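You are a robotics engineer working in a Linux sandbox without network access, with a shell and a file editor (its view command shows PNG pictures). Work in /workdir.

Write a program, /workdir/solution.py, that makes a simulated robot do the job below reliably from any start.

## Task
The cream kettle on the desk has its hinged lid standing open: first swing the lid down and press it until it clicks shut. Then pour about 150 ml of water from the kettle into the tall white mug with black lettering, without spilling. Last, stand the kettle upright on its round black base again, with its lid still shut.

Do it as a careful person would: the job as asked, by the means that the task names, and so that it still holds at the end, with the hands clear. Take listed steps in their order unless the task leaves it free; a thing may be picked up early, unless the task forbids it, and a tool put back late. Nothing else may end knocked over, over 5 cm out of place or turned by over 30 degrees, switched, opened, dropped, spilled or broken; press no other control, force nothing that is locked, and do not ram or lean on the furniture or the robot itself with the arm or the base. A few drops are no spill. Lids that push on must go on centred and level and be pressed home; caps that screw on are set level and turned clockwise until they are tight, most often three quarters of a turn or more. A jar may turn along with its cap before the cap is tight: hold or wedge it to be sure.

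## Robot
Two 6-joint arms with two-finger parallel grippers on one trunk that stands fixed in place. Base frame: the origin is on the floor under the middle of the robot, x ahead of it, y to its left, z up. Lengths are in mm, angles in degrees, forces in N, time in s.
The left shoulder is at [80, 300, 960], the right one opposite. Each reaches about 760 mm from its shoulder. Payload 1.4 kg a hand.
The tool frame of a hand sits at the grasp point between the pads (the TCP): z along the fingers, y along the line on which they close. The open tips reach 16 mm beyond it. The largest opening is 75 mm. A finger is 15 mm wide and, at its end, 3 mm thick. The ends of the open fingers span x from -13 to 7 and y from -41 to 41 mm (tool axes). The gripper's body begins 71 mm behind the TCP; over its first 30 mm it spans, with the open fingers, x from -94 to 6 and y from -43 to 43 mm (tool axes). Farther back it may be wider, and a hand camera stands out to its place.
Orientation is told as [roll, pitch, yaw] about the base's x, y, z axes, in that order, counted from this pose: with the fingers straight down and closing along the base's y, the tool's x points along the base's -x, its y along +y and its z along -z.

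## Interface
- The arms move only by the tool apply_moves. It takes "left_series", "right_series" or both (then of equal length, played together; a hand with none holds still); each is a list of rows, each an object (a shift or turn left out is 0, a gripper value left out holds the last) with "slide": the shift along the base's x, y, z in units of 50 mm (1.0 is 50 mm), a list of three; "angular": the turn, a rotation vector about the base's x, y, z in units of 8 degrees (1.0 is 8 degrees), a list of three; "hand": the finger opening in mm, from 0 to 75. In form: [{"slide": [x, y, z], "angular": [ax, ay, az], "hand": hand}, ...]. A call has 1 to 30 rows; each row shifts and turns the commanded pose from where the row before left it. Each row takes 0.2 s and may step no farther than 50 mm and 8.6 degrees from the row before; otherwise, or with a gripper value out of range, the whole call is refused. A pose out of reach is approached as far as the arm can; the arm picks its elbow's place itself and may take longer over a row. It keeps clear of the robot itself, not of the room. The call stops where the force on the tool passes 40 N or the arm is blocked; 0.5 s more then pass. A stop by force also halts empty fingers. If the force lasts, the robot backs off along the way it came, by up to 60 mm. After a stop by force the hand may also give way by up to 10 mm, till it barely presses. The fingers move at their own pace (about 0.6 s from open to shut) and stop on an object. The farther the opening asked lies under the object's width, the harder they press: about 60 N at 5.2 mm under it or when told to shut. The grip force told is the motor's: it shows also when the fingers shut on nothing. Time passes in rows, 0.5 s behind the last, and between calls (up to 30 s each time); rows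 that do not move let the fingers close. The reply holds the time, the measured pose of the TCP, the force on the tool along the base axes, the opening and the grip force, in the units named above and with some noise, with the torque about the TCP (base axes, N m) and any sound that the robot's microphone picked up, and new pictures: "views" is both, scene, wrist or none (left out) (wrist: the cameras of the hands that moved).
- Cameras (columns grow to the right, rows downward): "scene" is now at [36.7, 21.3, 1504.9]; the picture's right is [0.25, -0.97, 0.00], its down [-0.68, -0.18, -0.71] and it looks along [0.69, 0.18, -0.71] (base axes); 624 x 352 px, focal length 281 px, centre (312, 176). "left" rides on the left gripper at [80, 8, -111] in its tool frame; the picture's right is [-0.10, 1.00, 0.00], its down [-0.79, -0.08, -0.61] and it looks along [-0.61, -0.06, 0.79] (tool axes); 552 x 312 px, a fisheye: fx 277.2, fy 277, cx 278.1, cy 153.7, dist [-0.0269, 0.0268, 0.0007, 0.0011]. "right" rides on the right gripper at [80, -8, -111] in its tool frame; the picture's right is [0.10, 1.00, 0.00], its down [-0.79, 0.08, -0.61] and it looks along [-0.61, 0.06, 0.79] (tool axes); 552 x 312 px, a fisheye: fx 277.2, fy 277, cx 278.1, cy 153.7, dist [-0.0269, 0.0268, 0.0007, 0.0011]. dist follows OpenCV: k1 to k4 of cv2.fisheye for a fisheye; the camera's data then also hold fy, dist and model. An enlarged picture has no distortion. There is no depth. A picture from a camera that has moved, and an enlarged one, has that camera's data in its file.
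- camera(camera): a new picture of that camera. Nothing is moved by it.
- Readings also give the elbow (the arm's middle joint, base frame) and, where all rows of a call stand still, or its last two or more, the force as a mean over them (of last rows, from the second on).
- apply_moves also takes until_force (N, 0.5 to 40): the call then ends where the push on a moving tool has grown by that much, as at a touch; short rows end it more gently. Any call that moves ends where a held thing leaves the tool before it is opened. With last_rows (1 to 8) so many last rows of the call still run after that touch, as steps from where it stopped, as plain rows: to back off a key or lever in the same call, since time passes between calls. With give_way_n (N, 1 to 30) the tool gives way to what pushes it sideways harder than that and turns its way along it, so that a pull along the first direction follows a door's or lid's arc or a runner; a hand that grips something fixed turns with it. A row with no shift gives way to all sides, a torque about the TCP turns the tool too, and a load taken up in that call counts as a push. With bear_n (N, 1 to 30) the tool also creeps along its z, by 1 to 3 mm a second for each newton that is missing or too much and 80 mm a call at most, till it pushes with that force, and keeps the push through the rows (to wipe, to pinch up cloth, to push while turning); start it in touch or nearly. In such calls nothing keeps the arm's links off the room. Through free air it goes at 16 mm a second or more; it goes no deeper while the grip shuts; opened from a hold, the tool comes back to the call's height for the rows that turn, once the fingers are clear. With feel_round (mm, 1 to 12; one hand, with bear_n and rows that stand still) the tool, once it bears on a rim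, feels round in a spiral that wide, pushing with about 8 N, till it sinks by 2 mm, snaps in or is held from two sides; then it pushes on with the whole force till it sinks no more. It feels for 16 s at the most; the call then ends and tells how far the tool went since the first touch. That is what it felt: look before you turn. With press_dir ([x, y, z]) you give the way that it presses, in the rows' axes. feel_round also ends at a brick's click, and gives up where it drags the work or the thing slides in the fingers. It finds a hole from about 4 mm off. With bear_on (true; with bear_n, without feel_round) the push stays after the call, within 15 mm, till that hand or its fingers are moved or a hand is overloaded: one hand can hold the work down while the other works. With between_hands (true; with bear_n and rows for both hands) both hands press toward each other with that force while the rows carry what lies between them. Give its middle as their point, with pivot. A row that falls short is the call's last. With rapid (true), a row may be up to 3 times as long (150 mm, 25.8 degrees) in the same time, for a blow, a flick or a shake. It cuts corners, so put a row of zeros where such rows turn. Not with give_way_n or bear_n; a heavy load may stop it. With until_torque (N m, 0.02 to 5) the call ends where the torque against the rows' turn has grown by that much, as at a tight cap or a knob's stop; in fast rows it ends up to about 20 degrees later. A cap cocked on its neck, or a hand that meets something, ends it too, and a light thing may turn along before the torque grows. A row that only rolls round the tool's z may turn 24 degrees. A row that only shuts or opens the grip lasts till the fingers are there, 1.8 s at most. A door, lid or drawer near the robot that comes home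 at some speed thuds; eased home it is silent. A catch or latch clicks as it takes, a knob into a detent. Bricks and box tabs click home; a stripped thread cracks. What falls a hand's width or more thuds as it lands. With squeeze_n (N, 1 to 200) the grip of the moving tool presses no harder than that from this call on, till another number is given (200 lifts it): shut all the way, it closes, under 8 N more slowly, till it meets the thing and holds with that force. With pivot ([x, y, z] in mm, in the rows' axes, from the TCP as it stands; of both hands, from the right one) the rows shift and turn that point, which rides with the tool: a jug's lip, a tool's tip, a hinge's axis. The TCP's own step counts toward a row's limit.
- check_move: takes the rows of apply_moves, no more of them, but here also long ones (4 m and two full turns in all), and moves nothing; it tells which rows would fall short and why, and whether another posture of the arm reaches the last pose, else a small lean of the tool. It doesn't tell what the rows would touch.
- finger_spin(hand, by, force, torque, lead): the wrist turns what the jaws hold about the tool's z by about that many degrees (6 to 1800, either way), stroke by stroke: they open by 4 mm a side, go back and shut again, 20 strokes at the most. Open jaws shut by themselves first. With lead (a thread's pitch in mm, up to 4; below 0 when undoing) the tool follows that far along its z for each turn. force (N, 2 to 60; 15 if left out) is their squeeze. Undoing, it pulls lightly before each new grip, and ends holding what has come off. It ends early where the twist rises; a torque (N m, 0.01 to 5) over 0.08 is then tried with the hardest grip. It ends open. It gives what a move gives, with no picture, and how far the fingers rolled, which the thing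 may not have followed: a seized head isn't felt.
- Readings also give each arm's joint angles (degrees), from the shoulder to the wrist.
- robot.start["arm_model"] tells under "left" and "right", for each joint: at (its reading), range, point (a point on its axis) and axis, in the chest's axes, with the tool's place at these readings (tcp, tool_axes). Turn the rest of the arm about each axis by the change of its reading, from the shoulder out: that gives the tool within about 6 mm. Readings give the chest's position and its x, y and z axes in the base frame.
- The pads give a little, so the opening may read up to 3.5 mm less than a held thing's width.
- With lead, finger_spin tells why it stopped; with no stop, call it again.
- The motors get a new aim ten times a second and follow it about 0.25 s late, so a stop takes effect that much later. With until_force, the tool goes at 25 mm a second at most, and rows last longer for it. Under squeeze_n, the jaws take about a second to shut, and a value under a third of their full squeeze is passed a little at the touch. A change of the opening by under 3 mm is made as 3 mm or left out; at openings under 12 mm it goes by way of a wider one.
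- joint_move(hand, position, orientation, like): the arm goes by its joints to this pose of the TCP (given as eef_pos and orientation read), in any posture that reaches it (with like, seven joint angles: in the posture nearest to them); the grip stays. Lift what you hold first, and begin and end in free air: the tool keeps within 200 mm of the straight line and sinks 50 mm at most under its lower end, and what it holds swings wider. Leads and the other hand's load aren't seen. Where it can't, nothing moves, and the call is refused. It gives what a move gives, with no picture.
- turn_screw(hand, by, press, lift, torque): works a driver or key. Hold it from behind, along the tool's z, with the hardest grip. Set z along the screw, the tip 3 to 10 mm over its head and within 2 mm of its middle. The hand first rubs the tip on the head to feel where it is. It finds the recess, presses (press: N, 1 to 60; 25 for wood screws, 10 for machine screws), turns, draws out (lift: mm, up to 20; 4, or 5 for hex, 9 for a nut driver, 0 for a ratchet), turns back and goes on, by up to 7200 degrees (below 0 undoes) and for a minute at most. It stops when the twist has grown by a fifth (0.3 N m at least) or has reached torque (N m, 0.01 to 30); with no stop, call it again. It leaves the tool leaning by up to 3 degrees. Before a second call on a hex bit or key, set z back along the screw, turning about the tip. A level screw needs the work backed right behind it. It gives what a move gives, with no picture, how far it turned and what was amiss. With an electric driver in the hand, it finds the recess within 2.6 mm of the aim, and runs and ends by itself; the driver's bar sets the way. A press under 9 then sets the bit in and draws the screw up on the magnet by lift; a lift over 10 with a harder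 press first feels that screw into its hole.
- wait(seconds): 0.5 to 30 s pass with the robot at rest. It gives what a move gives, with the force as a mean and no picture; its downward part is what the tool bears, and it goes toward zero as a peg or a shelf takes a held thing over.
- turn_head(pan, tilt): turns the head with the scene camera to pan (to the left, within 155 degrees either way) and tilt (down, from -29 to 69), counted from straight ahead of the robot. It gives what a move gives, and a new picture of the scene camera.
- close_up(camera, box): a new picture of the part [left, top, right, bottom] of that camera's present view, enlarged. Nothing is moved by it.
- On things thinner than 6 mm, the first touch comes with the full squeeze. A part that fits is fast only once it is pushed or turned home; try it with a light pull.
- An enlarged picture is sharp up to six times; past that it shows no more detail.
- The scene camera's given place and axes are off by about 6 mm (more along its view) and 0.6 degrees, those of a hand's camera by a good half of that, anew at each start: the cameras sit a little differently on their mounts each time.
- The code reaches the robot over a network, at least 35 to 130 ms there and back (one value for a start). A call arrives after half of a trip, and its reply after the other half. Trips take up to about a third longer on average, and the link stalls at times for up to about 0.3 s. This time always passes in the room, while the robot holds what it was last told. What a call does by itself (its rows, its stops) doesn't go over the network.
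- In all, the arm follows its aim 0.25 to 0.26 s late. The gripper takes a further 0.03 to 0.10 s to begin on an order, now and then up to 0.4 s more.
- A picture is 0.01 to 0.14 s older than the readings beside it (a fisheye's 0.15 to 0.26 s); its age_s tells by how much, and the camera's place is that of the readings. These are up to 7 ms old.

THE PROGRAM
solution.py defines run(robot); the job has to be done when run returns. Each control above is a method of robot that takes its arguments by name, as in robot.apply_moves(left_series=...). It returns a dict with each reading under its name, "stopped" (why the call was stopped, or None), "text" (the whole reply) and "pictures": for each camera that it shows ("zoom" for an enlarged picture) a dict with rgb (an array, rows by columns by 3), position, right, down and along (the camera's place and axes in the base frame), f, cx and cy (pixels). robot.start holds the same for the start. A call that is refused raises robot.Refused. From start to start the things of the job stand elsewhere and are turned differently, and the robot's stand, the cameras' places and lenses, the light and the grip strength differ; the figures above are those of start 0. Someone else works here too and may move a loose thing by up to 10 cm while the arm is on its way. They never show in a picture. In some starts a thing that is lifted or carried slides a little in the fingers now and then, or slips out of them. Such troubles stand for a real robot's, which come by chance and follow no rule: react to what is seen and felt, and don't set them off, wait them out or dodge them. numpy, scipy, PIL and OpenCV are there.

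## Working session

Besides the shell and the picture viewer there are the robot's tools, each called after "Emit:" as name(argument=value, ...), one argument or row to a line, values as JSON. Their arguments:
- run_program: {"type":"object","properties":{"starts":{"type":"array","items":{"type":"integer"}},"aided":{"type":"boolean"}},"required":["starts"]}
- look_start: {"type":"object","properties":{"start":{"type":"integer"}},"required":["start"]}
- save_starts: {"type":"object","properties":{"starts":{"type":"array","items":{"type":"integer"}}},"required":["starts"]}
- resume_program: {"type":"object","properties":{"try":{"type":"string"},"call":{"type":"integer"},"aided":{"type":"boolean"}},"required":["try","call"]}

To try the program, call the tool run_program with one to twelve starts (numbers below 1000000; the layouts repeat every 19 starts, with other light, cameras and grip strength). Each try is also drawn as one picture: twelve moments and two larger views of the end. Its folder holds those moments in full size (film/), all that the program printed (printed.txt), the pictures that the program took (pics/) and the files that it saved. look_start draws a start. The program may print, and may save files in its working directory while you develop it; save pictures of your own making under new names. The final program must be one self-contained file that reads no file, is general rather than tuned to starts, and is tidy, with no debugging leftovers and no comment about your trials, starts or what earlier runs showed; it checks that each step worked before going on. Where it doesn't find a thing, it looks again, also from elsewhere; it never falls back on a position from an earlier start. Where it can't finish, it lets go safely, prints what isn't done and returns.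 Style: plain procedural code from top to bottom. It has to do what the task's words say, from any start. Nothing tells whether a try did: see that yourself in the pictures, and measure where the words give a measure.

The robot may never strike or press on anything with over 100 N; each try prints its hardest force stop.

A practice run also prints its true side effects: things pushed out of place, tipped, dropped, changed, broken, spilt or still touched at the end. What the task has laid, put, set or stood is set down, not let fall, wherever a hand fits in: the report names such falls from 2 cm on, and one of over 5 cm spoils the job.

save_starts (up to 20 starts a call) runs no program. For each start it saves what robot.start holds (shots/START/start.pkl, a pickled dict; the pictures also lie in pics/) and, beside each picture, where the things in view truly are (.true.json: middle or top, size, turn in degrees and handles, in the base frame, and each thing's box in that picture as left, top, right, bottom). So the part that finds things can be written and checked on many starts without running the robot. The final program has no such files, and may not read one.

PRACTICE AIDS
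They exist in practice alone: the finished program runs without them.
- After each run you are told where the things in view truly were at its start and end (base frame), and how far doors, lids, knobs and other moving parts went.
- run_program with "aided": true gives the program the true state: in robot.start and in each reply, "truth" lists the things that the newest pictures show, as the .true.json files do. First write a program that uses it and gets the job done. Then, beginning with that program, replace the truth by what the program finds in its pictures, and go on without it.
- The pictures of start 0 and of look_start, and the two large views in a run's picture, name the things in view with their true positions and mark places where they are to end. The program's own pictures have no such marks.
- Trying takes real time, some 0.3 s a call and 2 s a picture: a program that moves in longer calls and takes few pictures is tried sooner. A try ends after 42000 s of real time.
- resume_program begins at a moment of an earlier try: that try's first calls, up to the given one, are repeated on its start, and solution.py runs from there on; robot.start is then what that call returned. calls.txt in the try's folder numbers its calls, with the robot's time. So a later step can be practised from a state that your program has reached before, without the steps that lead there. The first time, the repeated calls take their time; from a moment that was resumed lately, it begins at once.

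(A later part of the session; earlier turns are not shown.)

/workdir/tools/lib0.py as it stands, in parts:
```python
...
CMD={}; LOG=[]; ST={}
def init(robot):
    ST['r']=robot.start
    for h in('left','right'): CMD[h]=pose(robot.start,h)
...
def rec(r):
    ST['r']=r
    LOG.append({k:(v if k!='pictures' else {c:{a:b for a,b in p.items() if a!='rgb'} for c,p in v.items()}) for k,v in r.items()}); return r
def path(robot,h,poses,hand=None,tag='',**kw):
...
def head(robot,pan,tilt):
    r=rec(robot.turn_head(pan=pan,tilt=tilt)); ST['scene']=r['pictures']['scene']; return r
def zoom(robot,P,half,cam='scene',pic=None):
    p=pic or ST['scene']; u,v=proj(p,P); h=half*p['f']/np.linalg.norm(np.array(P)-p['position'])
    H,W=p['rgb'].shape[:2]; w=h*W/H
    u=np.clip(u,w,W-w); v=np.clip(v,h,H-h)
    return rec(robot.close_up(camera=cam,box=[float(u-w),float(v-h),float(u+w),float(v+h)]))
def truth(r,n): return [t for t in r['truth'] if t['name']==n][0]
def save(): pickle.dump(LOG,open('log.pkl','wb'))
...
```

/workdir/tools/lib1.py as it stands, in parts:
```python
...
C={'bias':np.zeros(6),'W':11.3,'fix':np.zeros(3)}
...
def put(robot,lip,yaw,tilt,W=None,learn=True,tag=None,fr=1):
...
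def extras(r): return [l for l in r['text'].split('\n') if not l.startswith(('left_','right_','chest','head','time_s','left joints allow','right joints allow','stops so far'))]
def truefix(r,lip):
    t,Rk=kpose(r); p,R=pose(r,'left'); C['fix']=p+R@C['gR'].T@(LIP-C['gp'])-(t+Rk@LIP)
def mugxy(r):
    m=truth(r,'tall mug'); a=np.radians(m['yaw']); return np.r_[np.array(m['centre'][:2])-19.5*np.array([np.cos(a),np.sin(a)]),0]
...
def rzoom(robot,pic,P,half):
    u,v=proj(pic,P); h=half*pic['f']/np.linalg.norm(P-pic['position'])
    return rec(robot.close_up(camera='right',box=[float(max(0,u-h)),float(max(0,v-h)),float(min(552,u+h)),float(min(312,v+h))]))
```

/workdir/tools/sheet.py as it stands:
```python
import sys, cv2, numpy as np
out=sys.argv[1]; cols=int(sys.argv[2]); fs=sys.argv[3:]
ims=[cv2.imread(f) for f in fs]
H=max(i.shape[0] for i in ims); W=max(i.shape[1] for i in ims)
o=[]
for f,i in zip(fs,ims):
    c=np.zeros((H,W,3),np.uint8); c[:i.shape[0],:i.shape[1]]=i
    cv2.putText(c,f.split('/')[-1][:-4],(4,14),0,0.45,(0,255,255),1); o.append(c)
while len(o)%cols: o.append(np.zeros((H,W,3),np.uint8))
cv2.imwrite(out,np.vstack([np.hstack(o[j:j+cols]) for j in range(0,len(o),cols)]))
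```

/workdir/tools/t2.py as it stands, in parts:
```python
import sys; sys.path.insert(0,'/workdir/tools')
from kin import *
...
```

View /workdir/v/p23.png

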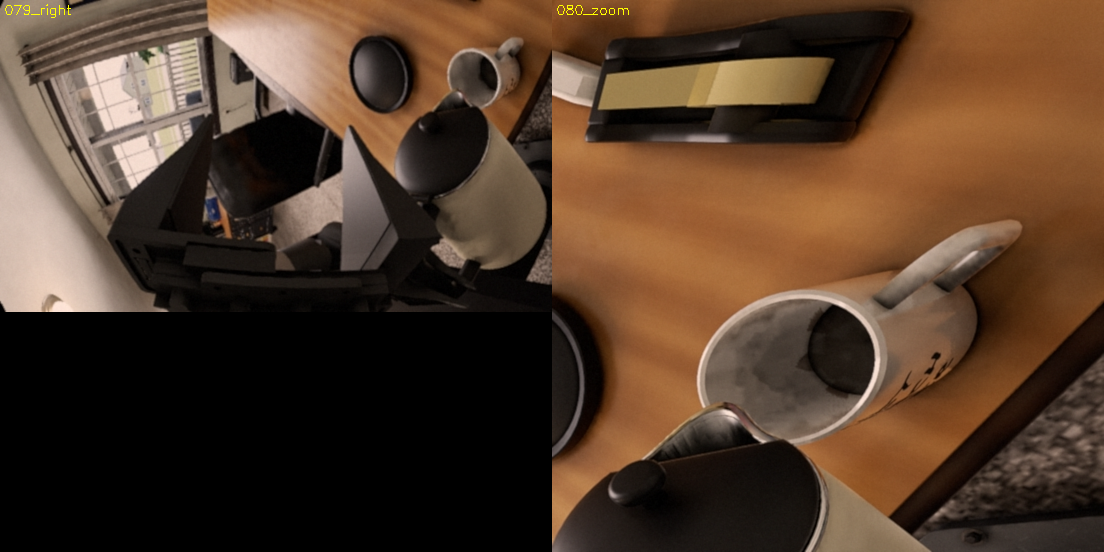

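```bash
cd /workdir && tail -3 runs/023_start0/calls.txt && cat > exp17.py <<'EOF'
def run(robot):
    h='left'; M=np.array([539.8,-147.3,0])
    C['gp']=np.array([-134,-15.9,97.2]); u,_,v=np.linalg.svd(np.array([[-3.3,99.8,-5.2],[13.6,-4.7,-99],[-99,-4,-13.5]])); C['gR']=u@v
    C['bias']=np.array([.6,.1,.1,.9,-.5,1.6]); C['fix']=-np.array([7,1.6,-12.3])
    r=rec(robot.wait(seconds=.5)); pic=rec(robot.camera(camera='right'))['pictures']['right']; ST['r']=r
    for tilt in (54,58,61,64,67,70,73,76,79,82):
        r=put(robot,M+[-10,0,905],0,tilt,tag='p'); truefix(r,0); C['bias']+=0
        w=rec(robot.wait(seconds=1)); 
        if extras(w): print(extras(w))
        if tilt>58: rzoom(robot,pic,M+UP*855+[0,-15,0],55)
        ST['r']=r
    for tilt in (76,68,58):
        r=put(robot,M+[-12,0,915],0,tilt); truefix(r,0)
    rzoom(robot,pic,M+UP*855+[0,-15,0],55)
    save()
EOF
sed -i "s/^def init(robot):/def init(robot):/" tools/lib0.py; cat tools/lib0.py tools/lib1.py exp17.py > solution.py
```

```text
60 76.4 s joint_move
61 76.5 s camera
62 76.5 s close_up
```

Emit:
resume_program(
  try="023_start0",
  call=60,
  aided=true,
)

```text
start 0: the program ran to its end; ended at 105 s after 34 calls; force stops 0; side effects: kettle tipped; kettle is still touched; picture: runs/024_start0/film.png
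truly, at the start (base frame, mm): kettle lid middle [578.0, 82.0, 1022.0], turned to 81.7 degrees (shut 0.0, open 82.0); kettle middle [593.0, 98.0, 864.0], turned -135.0 degrees; tall mug middle [548.0, -165.0, 813.0], turned -65.0 degrees; word block middle [453.0, -318.0, 957.0], turned -135.0 degrees; kettle switch middle [508.0, 149.0, 788.0], turned to 0.0 degrees (shut 0.0, open 14.0); sequin jar middle [516.0, -368.0, 983.0], turned -135.0 degrees; sealed sequin tube middle [516.0, -368.0, 976.0], turned -135.0 degrees; kettle base middle [615.0, 120.0, 761.0], turned -135.0 degrees; sequin jar lid middle [516.0, -368.0, 1062.0], turned -135.0 degrees; sequin jar middle [544.0, -453.0, 983.0], turned -135.0 degrees; sealed sequin tube middle [544.0, -453.0, 976.0], turned -135.0 degrees; desk top right drawer middle [566.0, 125.0, 636.0], slid to 0.0 (shut 0.0, open 330.0); sequin jar lid middle [544.0, -453.0, 1062.0], turned -135.0 degrees; paper holder middle [477.0, -534.0, 1025.0], turned -135.0 degrees; banded paper bundle middle [506.0, -503.0, 1063.0], turned -135.0 degrees; banded paper bundle middle [486.0, -523.0, 1063.0], turned -135.0 degrees
truly, at the end (base frame, mm): kettle lid middle [490.0, -153.0, 983.0], turned to -0.0 degrees (shut 0.0, open 82.0); kettle middle [389.0, -148.0, 955.0], turned 179.0 degrees; tall mug middle [548.0, -165.0, 813.0], turned -65.0 degrees; kettle base top [617.0, 120.0, 767.0], turned -15.0 degrees; kettle switch middle [315.0, -49.0, 938.0], turned to -0.0 degrees (shut 0.0, open 14.0); word block middle [453.0, -318.0, 957.0], turned -135.0 degrees; sequin jar lid middle [516.0, -368.0, 1062.0], turned -135.0 degrees; sealed sequin tube middle [516.0, -368.0, 976.0], turned -135.0 degrees; sequin jar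 middle [516.0, -368.0, 983.0], turned -135.0 degrees; sequin jar lid middle [544.0, -453.0, 1062.0], turned -135.0 degrees; sealed sequin tube middle [544.0, -453.0, 976.0], turned -135.0 degrees; sequin jar middle [544.0, -453.0, 983.0], turned -135.0 degrees; banded paper bundle middle [506.0, -503.0, 1063.0], turned -135.0 degrees; banded paper bundle middle [486.0, -523.0, 1063.0], turned -135.0 degrees; banded paper bundle middle [467.0, -543.0, 1063.0], turned -135.0 degrees; banded paper bundle middle [447.0, -563.0, 1063.0], turned -135.0 degrees
truly, parts that move: kettle lid turns from 0 (shut) to 82 (open) degrees: 81.7 at the start, -0 to 81.7 on the way, -0 at the end; kettle switch turns from 0 (shut) to 14 (open) degrees: 0 at the start, 0 to 0 on the way, -0 at the end; desk top right drawer slides from 0 (shut) to 330 (open) mm: 0 at the start, 0 to 0 on the way, 0 at the end
#3 p t=78.4 54 m=34 q-qd=[ 0.2 -0.   0.3  0.1  0.2 -0.3] cmd-q=[ -0.3  -3.5  -4.2 -11.8  -1.5  -0.3] b=[ 0.5  0.1 -0.1  0.8 -0.7  1.8] liperr=[ 3.6 15.3  1.4] hid=[11.6 16.  -9.8] [1.5 1.8 0.4] 
#5 p t=80.8 58 m=34 q-qd=[ 1.  -0.2 -0.1 -0.6  0.3  0.1] cmd-q=[ 0.2 -3.4 -4.  -9.9 -0.9  0.1] b=[-0.2  0.2 -0.   1.2 -0.9  1.7] liperr=[-3.8 -5.3  3.9] hid=[ 14.5  19.5 -11. ] [1.6 1.9 1. ] 
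#7 p t=83.2 61 m=34 q-qd=[-0.8  0.  -0.   0.1 -0.5  0.1] cmd-q=[-0.2 -3.5 -4.  -9.7 -1.1  0.6] b=[ 0.3  0.2 -0.   1.2 -0.6  1.7] liperr=[3.6 4.7 0.2] hid=[ 13.4  19.  -10.3] [1.9 1.9 1. ] 
#10 p t=85.8 64 m=33 q-qd=[ 0.1 -0.2  0.2  0.1  0.3 -0.2] cmd-q=[-0.1 -3.3 -4.1 -9.3 -1.4  1.3] b=[ 0.2  0.3 -0.1  1.1 -0.8  1.9] liperr=[0.7 0.9 0.8] hid=[ 13.7  19.4 -10.5] [2.2 1.9 0.9] 
#13 p t=88.3 67 m=33 q-qd=[-0.2 -0.  -0.3  0.1  0.  -0.2] cmd-q=[-0.2 -3.3 -3.8 -9.  -1.3  1.9] b=[ 0.4  0.4  0.   1.  -0.8  2. ] liperr=[4.8 0.6 2.5] hid=[ 15.5  18.8 -10. ] [2.1 1.5 0.8] 
#16 p t=90.7 70 m=32 q-qd=[-0.1  0.3  0.2 -0.2  0.1  0.4] cmd-q=[-0.2 -3.6 -4.  -8.3 -1.2  1.9] b=[ 0.5  0.2 -0.1  1.2 -0.9  1.7] liperr=[-1.5  2.1 -5.5] hid=[ 15.   19.5 -11. ] [2.  1.8 1.2] 
#19 p t=93.2 73 m=31 q-qd=[-0.1 -0.   0.2 -0.4 -0.1  0.4] cmd-q=[-0.1 -3.5 -4.1 -7.6 -1.1  2.1] b=[ 0.6  0.2 -0.2  1.4 -0.8  1.4] liperr=[0.6 0.  0.1] hid=[ 16.2  18.9 -10.4] [2.4 1.6 0.8] 
#22 p t=95.7 76 m=31 q-qd=[ 0.1 -0.1 -0.1  0.1  0.  -0.1] cmd-q=[-0.2 -3.5 -3.9 -7.3 -0.9  2.8] b=[ 0.5  0.2 -0.1  1.4 -0.8  1.5] liperr=[ 0.5 -0.1  1.5] hid=[ 17.   19.7 -10.8] [2.4 1.7 0.9] 
#25 p t=98.2 79 m=30 q-qd=[-0.   0.1 -0.3  0.3 -0.   0.1] cmd-q=[-0.2 -3.6 -3.6 -7.1 -0.8  3.2] b=[ 0.5  0.2  0.1  1.2 -0.8  1.5] liperr=[ 0.5  0.4 -0.8] hid=[ 17.5  19.6 -11. ] [2.4 1.6 1.1] 
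#28 p t=100.6 82 m=30 q-qd=[ 0.  -0.3 -0.   0.  -0.1  0.2] cmd-q=[-0.2 -3.2 -3.6 -6.6 -0.5  3.6] b=[ 0.5  0.4  0.1  1.2 -0.7  1.4] liperr=[1.1 0.  3.7] hid=[ 19.5  19.9 -11.1] [2.6 1.1 1.3]
```

```bash
cd /workdir && python3 - <<'EOF'
import cv2,glob,numpy as np
fs=sorted(glob.glob('runs/024_start0/pics/*zoom.png'))[-9:]
ims=[cv2.resize(cv2.imread(f),(400,400),interpolation=cv2.INTER_AREA) for f in fs]
cv2.imwrite('v/p24.png',np.vstack([np.hstack(ims[i:i+3]) for i in (0,3,6)])); print(fs[0],len(fs))
EOF
```

```text
runs/024_start0/pics/089_zoom.png 9
```

View /workdir/v/p24.png

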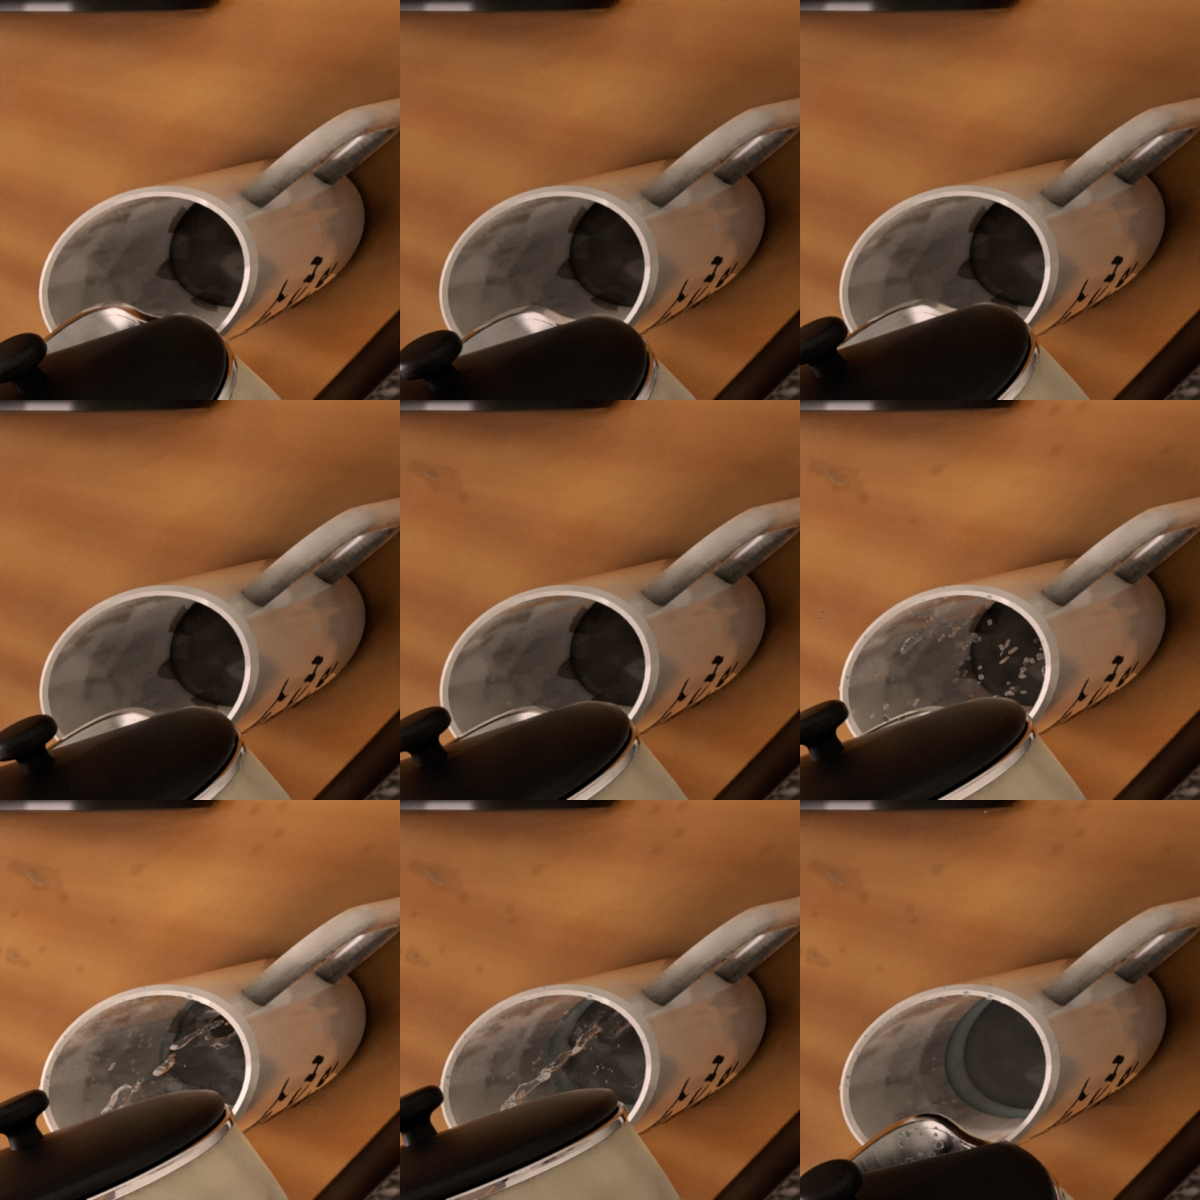

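```bash
cd /workdir && cat > exp18.py <<'EOF'
def run(robot):
    init(robot)
    r=head(robot,0,48); K=np.array(truth(r,'kettle base')['centre'])*[1,1,0]; M=mugxy(r)
    r=head(robot,-3,46)
    rec(robot.close_up(camera='scene',box=[156,88,468,264]))
    zoom(robot,K+UP*900,165); zoom(robot,M+UP*820,90)
    save()
EOF
cat tools/lib0.py tools/lib1.py exp18.py > solution.py; ls runs/00[2-6]_start0/pics/*zoom.png | tail -20
```

```text
runs/003_start0/pics/003_zoom.png
runs/003_start0/pics/004_zoom.png
runs/003_start0/pics/006_zoom.png
runs/003_start0/pics/008_zoom.png
runs/003_start0/pics/010_zoom.png
runs/003_start0/pics/011_zoom.png
runs/003_start0/pics/013_zoom.png
runs/003_start0/pics/014_zoom.png
runs/003_start0/pics/018_zoom.png
runs/003_start0/pics/021_zoom.png
runs/003_start0/pics/023_zoom.png
runs/004_start0/pics/007_zoom.png
runs/004_start0/pics/010_zoom.png
runs/004_start0/pics/012_zoom.png
runs/004_start0/pics/018_zoom.png
runs/004_start0/pics/022_zoom.png
runs/005_start0/pics/031_zoom.png
runs/005_start0/pics/036_zoom.png
runs/006_start0/pics/046_zoom.png
runs/006_start0/pics/054_zoom.png
```

```bash
cd /workdir && python3 tools/sheet.py v/k.png 2 $(ls runs/002_start0/pics/*zoom.png | head -2) $(ls runs/005_start0/pics/*zoom.png | tail -2) $(ls runs/006_start0/pics/*left.png | tail -4 | head -2)
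```

```text
(no output)
```

View /workdir/v/k.png

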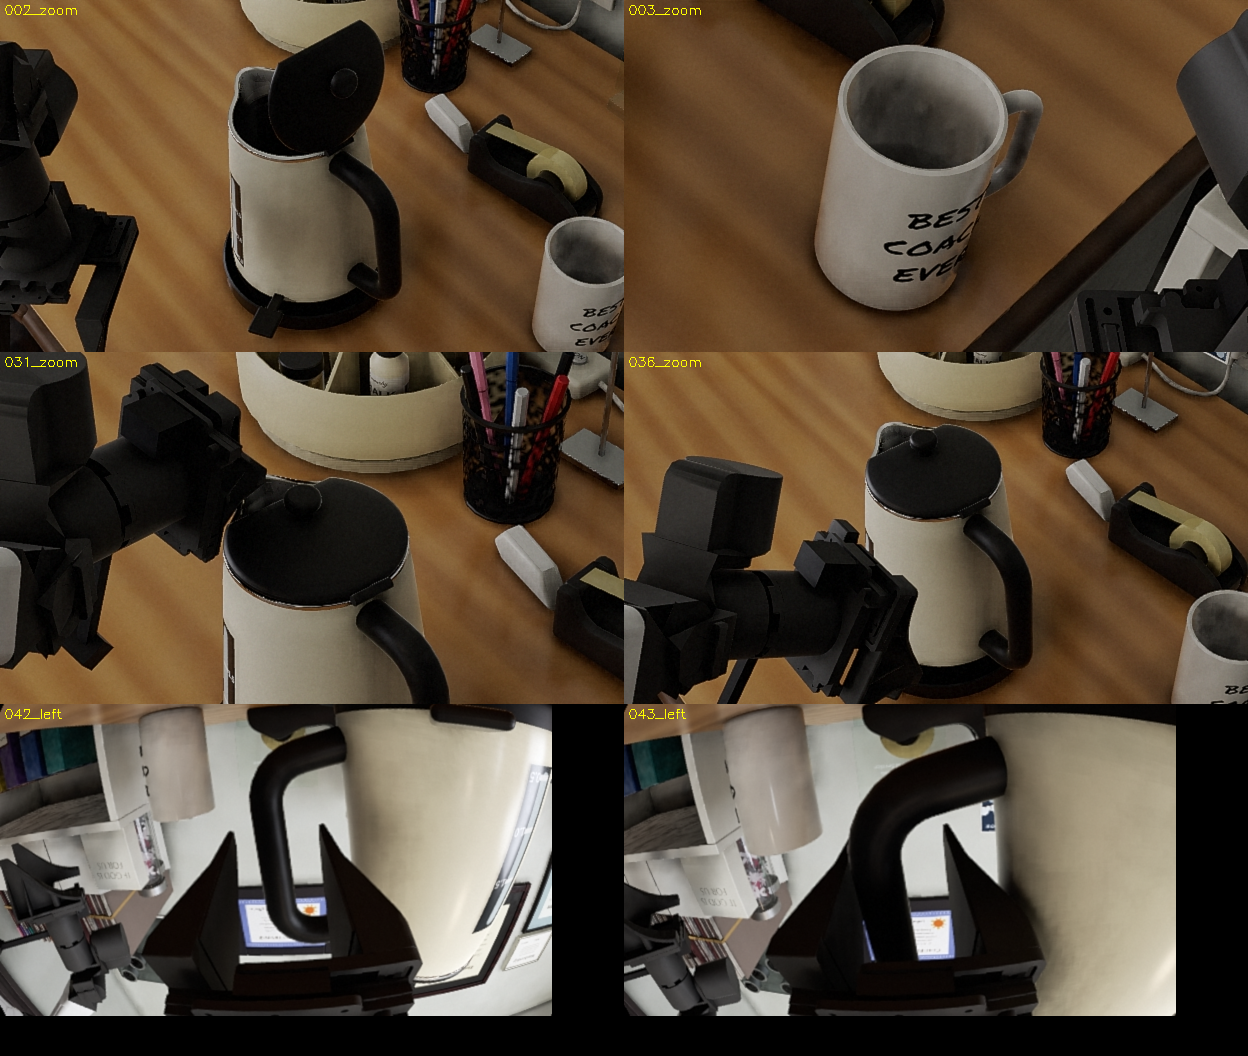

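```bash
cd /workdir && cat runs/024_start0/pics/089_zoom.json; echo; cat runs/006_start0/pics/042_left.json; echo; python3 -c "
import pickle
L=pickle.load(open('runs/023_start0/log.pkl','rb'))
print(L[-2]['pictures']); print(L[-1]['pictures']); print(L[-1]['taken'], L[-1]['text'][:400])
"
```

```text
{"position": [559.5, -307.0, 1203.3], "right": [-0.4352, -0.3739, -0.819], "down": [-0.897, 0.1024, 0.4299], "along": [-0.0769, 0.9218, -0.38], "f": 853.1, "cx": -546.3, "cy": 684.5, "age_s": 0.206}
{"position": [408.6, 162.7, 805.1], "right": [0.7172, 0.6911, 0.09], "down": [-0.3933, 0.2947, 0.8709], "along": [0.5754, -0.66, 0.4831], "f": 277.2, "cx": 278.1, "cy": 153.7, "fy": 277.0, "dist": [-0.0269, 0.0268, 0.0007, 0.0011], "model": "fisheye", "age_s": 0.226}
{'right': {'position': array([ 559.1, -307.3, 1207.9]), 'right': array([-0.4286, -0.3733, -0.8227]), 'down': array([-0.9005,  0.1022,  0.4227]), 'along': array([-0.0737,  0.922 , -0.3801]), 'f': 277.2, 'cx': 278.1, 'cy': 153.7, 'fy': 277.0, 'dist': array([-0.0269,  0.0268,  0.0007,  0.0011]), 'model': 'fisheye', 'age_s': 0.203}}
{'zoom': {'position': array([ 559.6, -307.1, 1210.4]), 'right': array([-0.4221, -0.3728, -0.8264]), 'down': array([-0.9037,  0.1015,  0.4158]), 'along': array([-0.0711,  0.9223, -0.3797]), 'f': 534.5, 'cx': -250.2, 'cy': 547.3, 'age_s': 0.206}}Traceback (most recent call last):
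  File "<string>", line 4, in <module>
    print(L[-2]['pictures']); print(L[-1]['pictures']); print(L[-1]['taken'], L[-1]['text'][:400])
                                                              ~~~~~^^^^^^^^^
KeyError: 'taken'
```

```bash
mkdir -p /workdir/src && cd /workdir && cat > src/vis.py <<'EOF'
import cv2
import numpy as np
from scipy.interpolate import CubicSpline
from scipy.spatial.transform import Rotation

X, Y, Z = np.eye(3)
DARK, PALE = 0, 1
D = dict(rb=77.0, zb=16.0, rt=61.0, zt=190.0, rl=58.5, zl=198.0, tl=2.5, flat=47.0, hr=10.5,
         h=[62, 180, 85, 178, 108, 168, 122, 145, 125, 113, 125, 80, 118, 56, 98, 46, 76, 44],
         mr=38.0, mw=2.0, mz=123.0, mo=40.0, mf=4.0, fr=34.0, fz=8.0, br=86.5, bz=20.0, bt=3.0, bo=89.5, bf=2.0)


def unit(v):
    return v / np.linalg.norm(v, axis=-1, keepdims=True)


def turned(vector):
    """Rotation matrix of a rotation vector in degrees."""
    return Rotation.from_rotvec(np.radians(vector)).as_matrix()


def project(pic, points):
    """Pixel positions of points in the base frame."""
    d = points - pic["position"]
    x, y, z = d @ pic["right"], d @ pic["down"], d @ pic["along"]
    if pic.get("model") == "fisheye":
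        r = np.hypot(x, y) + 1e-9
        t = np.arctan2(r, z)
        scale = t * (1 + sum(k * t ** (2 * i + 2) for i, k in enumerate(pic["dist"]))) / r
    else:
        scale = 1 / np.maximum(z, 1)
    return np.stack([pic["cx"] + pic["f"] * x * scale, pic["cy"] + pic.get("fy", pic["f"]) * y * scale], -1)


def ring(radius, height, count, start=0, end=360):
    a = np.radians(np.linspace(start, end, count, endpoint=False) + (end - start) / count / 2)
    return np.c_[radius * np.cos(a), radius * np.sin(a), np.full(count, height)]


def line(a, b, count):
    return np.linspace(np.array(a, float), np.array(b, float), count)


def handle_line():
    h = np.reshape(D["h"], (-1, 2))
    x, z = CubicSpline(np.linspace(0, 1, len(h)), h)(np.linspace(0, 1, 40)).T
    return np.c_[-x, 0 * x, z]


def kettle(lid_shut):
    d = D
    handle = handle_line()
    curves = [(ring(d["rb"], d["zb"], 90), 0, (-1,), PALE),
              (line([0, 0, d["zb"]], [0, 0, d["zt"]], 36), np.linspace(d["rb"], d["rt"], 36), (-1, 1), PALE),
              (handle[2:-2], d["hr"], (-1, 1), DARK)]
    half = np.sqrt(d["rl"] ** 2 - d["flat"] ** 2)
    cut = np.degrees(np.arccos(d["flat"] / d["rl"]))
    if lid_shut:
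        curves += [(ring(d["rl"], d["zl"], 70, cut, 360 - cut), d["tl"], (1,), DARK),
                   (line([d["flat"], -half, d["zl"]], [d["flat"], half, d["zl"]], 16), d["tl"], (1,), DARK)]
    else:
        curves += [(ring(d["rt"], d["zt"], 70), 0, (1,), PALE)]
    slope = (d["rt"] - d["rb"]) / (d["zt"] - d["zb"])
    solid = lambda r, z: (z > 0) & (z < d["zl"] - 2) & (r < d["rb"] - 1.5 + slope * (z - d["zb"]))
    return dict(curves=curves, solid=solid, balls=np.c_[handle, np.full(len(handle), d["hr"] - 0.5)], middle=Z * 110)


def mug():
    d = D
    curves = [(ring(d["mr"], d["mz"], 70), d["mw"], (-1, 1), PALE),
              (line([0, 0, d["mf"] + 4], [0, 0, d["mz"] - 4], 24), d["mo"], (-1, 1), PALE),
              (ring(d["mo"] - d["mf"], d["mf"], 60), d["mf"], (1,), PALE),
              (ring(d["fr"], d["fz"], 50), 0, (1,), DARK)]
    solid = lambda r, z: (z > 0) & (z < d["mz"]) & (r < d["mo"] - 1) & ((r > d["mo"] - 4) | (z < d["fz"] - 2))
    return dict(curves=curves, solid=solid, balls=np.zeros((0, 4)), middle=Z * 100)


def base():
    d = D
    curves = [(ring(d["br"], d["bz"], 100), d["bt"], (1,), DARK), (ring(d["bo"] - d["bf"], d["bf"], 100), d["bf"], (1,), DARK)]
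    solid = lambda r, z: (z > 0) & (z < d["bz"]) & (r < d["bo"] - 1)
    return dict(curves=curves, solid=solid, balls=np.zeros((0, 4)), middle=Z * 15, silhouette=True)


def behind(points, eye, balls):
    """Which points are hidden from the eye by balls given as rows of x, y, z, radius."""
    ray = unit(eye - points)
    to = balls[None, :, :3] - points[:, None]
    along = np.maximum(np.einsum("nmk,nk->nm", to, ray), 0)
    return ((to ** 2).sum(-1) - along ** 2 < balls[:, 3] ** 2).any(1)


def outline(shape, pose, pic, blockers):
    """Visible edge points of a shape, their outward directions (base frame), and their shades."""
    place, axes = pose
    eye = (pic["position"] - place) @ axes
    points, outward, shades = [], [], []
    for middle, radius, sides, shade in shape["curves"]:
        radius = np.broadcast_to(radius, len(middle))[:, None]
        step = np.gradient(middle, axis=0)
        tangent = unit(step)
        taper = -np.gradient(radius, axis=0) / np.linalg.norm(step, axis=1, keepdims=True)
        view = eye - middle
        along = (view * tangent).sum(1, keepdims=True)
        across = view - along * tangent
        lean = np.clip((radius - taper * along) / np.linalg.norm(across, axis=1, keepdims=True), -1, 1)
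        for side in sides:
            normal = lean * unit(across) + side * np.sqrt(1 - lean ** 2) * unit(np.cross(tangent, across))
            points.append(middle + radius * normal)
            outward.append(normal + taper * tangent)
            shades.append(np.full(len(middle), shade))
    points, outward, shades = map(np.concatenate, (points, outward, shades))
    reach = np.arange(-200 if shape.get("silhouette") else 2, 200, 3.0)
    march = points[:, None] + unit(eye - points)[:, None] * reach[:, None]
    seen = ~shape["solid"](np.hypot(march[..., 0], march[..., 1]), march[..., 2]).any(1)
    seen &= ~behind(points, eye, shape["balls"])
    points, outward = place + points @ axes.T, outward @ axes.T
    seen &= ~behind(points, pic["position"], blockers)
    return points[seen], outward[seen], shades[seen]


def edges(pic, blur):
    """Gradients of the log red and the negated log blue channel: both rise on leaving a dark or a pale thing."""
    rgb = cv2.GaussianBlur(pic["rgb"].astype(np.float32), (0, 0), blur)
    floor = 0.1 * np.percentile(rgb[::4, ::4], 90) + 2
    logs = np.log(rgb[..., 0] + floor), -np.log(rgb[..., 2] + floor)
    return np.array([np.dstack(np.gradient(g)[::-1]) for g in logs]) * blur * 2.5


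def strength(gradient, pixels, normals, shades):
    """How much each pixel looks like an edge with the given normal and shade, from 0 to 1."""
    rows, columns = gradient.shape[1:3]
    u, v = np.rint(pixels[..., 0]).astype(int), np.rint(pixels[..., 1]).astype(int)
    inside = (u >= 1) & (u < columns - 1) & (v >= 1) & (v < rows - 1)
    g = gradient[shades, v * inside, u * inside]
    across = g[..., 0] * normals[..., 0] + g[..., 1] * normals[..., 1]
    aside = np.abs(g[..., 0] * normals[..., 1] - g[..., 1] * normals[..., 0])
    rise = np.maximum(across - aside, 0) * inside
    return rise / (rise + 0.15)


def drawn(pic, points, outward):
    pixels = project(pic, points)
    tangent = np.cross(outward, unit(pic["position"] - points))
    step = unit(project(pic, points + 0.2 * tangent) - pixels)
    normals = np.c_[-step[:, 1], step[:, 0]]
    return pixels, normals * np.sign(((project(pic, points + 0.2 * outward) - pixels) * normals).sum(1))[:, None]


def refine(pic, gradient, shape, pose, spread, blockers, windows=(10, 7, 5, 3, 2, 2)):
    """Pull a pose onto the picture's edges. Gives the pose, the share of outline matched and the points in view."""
    start, change = pose, np.zeros(6)
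    pivot = pose[0] + pose[1] @ shape["middle"]
    size = np.array(pic["rgb"].shape[1::-1])
    for window in windows:
        points, outward, shades = outline(shape, pose, pic, blockers)
        pixels, normals = drawn(pic, points, outward)
        keep = ((pixels > 3) & (pixels < size - 4)).all(1)
        if keep.sum() < 25:
            return start, 0.0, 0
        points, pixels, normals, shades = points[keep], pixels[keep], normals[keep], shades[keep]
        offsets = np.arange(-window, window + 0.1, 0.5)
        response = strength(gradient, pixels[:, None] + normals[:, None] * offsets[:, None], normals[:, None], shades[:, None])
        response = response ** 3 * np.exp(-0.5 * (offsets / window) ** 2)
        peak = offsets[response.argmax(1)]
        near = response * (np.abs(offsets - peak[:, None]) <= 1.5)
        miss = (near * offsets).sum(1) / (near.sum(1) + 1e-9)
        trust = response.max(1) ** (1 / 3)
        arm = points - pivot - change[:3]
        moves = list(np.eye(3)) + [np.cross(axis, arm) * np.pi / 180 for axis in np.eye(3)]
        jacobian = np.array([((project(pic, points + 0.1 * m) - pixels) * normals).sum(1) * 10 for m in moves]).T
        step = np.zeros(6)
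        for _ in range(5):
            weight = 0.1 * trust ** 2 / (1 + ((miss - jacobian @ step) / (0.35 * window)) ** 2) ** 2
            step = np.linalg.solve((jacobian.T * weight) @ jacobian + np.diag(1 / spread ** 2),
                                   (jacobian.T * weight) @ miss - change / spread ** 2)
        change += step
        turn = turned(change[3:])
        pose = pivot + change[:3] + turn @ (start[0] - pivot), turn @ start[1]
    return pose, float(np.mean(trust * (np.abs(miss - jacobian @ step) < 1.5))), len(points)
EOF
cat > tools/data.py <<'EOF'
import json,glob,pickle,cv2,numpy as np,sys
sys.path.insert(0,'/workdir/src')
_L={}; exec(open('/workdir/tools/lib0.py').read(),_L)
def loadpic(f):
    p=json.load(open(f[:-4]+'.json')); p={k:(np.array(v) if isinstance(v,list) else v) for k,v in p.items()}
    p['rgb']=cv2.imread(f)[...,::-1].copy(); p['file']=f; return p
def runpics(run):
    """pictures of a run with the reply they came with"""
    L=pickle.load(open(f'/workdir/runs/{run}/log.pkl','rb')); ps=[loadpic(f) for f in sorted(glob.glob(f'/workdir/runs/{run}/pics/*.png'))]
    out=[]; last=None
    for r in L[::-1]:
        for c,m in r['pictures'].items():
            for p in ps[::-1]:
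                if 'r' not in p and abs(p['cx']-m['cx'])<.1 and abs(p['f']-m['f'])<.1 and np.allclose(p['position'],m['position'],atol=.11):
                    p['r']=r; out.append(p); break
    return out[::-1]
def kettle_true(r): return _L['kpose'](r)
def mug_true(r):
    m=_L['truth'](r,'tall mug'); a=np.radians(m['yaw']); return np.r_[np.array(m['centre'][:2])-19.5*np.array([np.cos(a),np.sin(a)]),750],np.eye(3)
def overlay(V,pic,items,scale=2,blockers=np.zeros((0,4))):
    im=cv2.resize(pic['rgb'][...,::-1],None,fx=scale,fy=scale,interpolation=cv2.INTER_CUBIC)
    im=(255*(im/255.)**.7).astype(np.uint8)
    for shape,pose in items:
        P,O,S=V.outline(shape,pose,pic,blockers)
        if not len(P): continue
        px,n=V.drawn(pic,P,O)
        for a,b,s in zip(px,n,S):
            a=(a+.5)*scale-.5
            if abs(a).max()<5000: cv2.line(im,tuple(np.rint(a*16).astype(int)),tuple(np.rint((a+b*3)*16).astype(int)),(0,255,0) if s else (255,0,255),1,cv2.LINE_AA,4)
    return im
def sheet(ims,cols,out):
    h=max(i.shape[0] for i in ims); w=max(i.shape[1] for i in ims)
    ims=[np.pad(i,((0,h-i.shape[0]),(0,w-i.shape[1]),(0,0))) for i in ims]; ims+=[ims[0]*0]*(-len(ims)%cols)
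    cv2.imwrite(out,np.vstack([np.hstack(ims[i:i+cols]) for i in range(0,len(ims),cols)]))
EOF
cat > tools/t3.py <<'EOF'
import sys; sys.path.insert(0,'/workdir/tools')
from data import *
import vis as V
np.set_printoptions(precision=1,suppress=True,linewidth=170)
NB=np.zeros((0,4))
K0=(np.array([615,120,766.]),V.turned([0,0,45])); M0=(np.array([539.8,-147.3,750]),np.eye(3))
ims=[]
for f,items in (('002_start0/pics/002_zoom',[(V.kettle(False),K0)]),('002_start0/pics/003_zoom',[(V.mug(),M0)]),('005_start0/pics/036_zoom',[(V.kettle(True),K0)]),('006_start0/pics/042_left',[(V.kettle(True),K0)])):
    pic=loadpic(f'/workdir/runs/{f}.png'); g=V.edges(pic,1.2); o=[]
    for s,p in items:
        q,sc,n=V.refine(pic,V.edges(pic,3),s,p,np.array([15,15,15,3,3,3.]),NB,(25,15,10))
        q,sc,n=V.refine(pic,g,s,q,np.array([15,15,15,3,3,3.]),NB); o.append((s,q)); print(f,q[0]-p[0],np.degrees(V.Rotation.from_matrix(q[1]@p[1].T).as_rotvec()),round(sc,2),n)
    im=overlay(V,pic,o); ims.append(im[:,350:950] if 'zoom' in f else im[:,420:1020])
sheet(ims,2,'/workdir/v/o.png')
EOF
python3 tools/t3.py
```

```text
002_start0/pics/002_zoom [-19.2  -0.9   0.9] [-0.1  7.1 -0.6] 0.52 194
002_start0/pics/003_zoom [ 1.8 -0.   8.9] [-0.9 -0.8  0. ] 0.67 221
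005_start0/pics/036_zoom [ 10.4   2.3 -10.7] [-0.3  2.7 -2.1] 0.5 242
006_start0/pics/042_left [-5.1 -5.7 15.1] [-4.8 -3.2  0.3] 0.4 132
```

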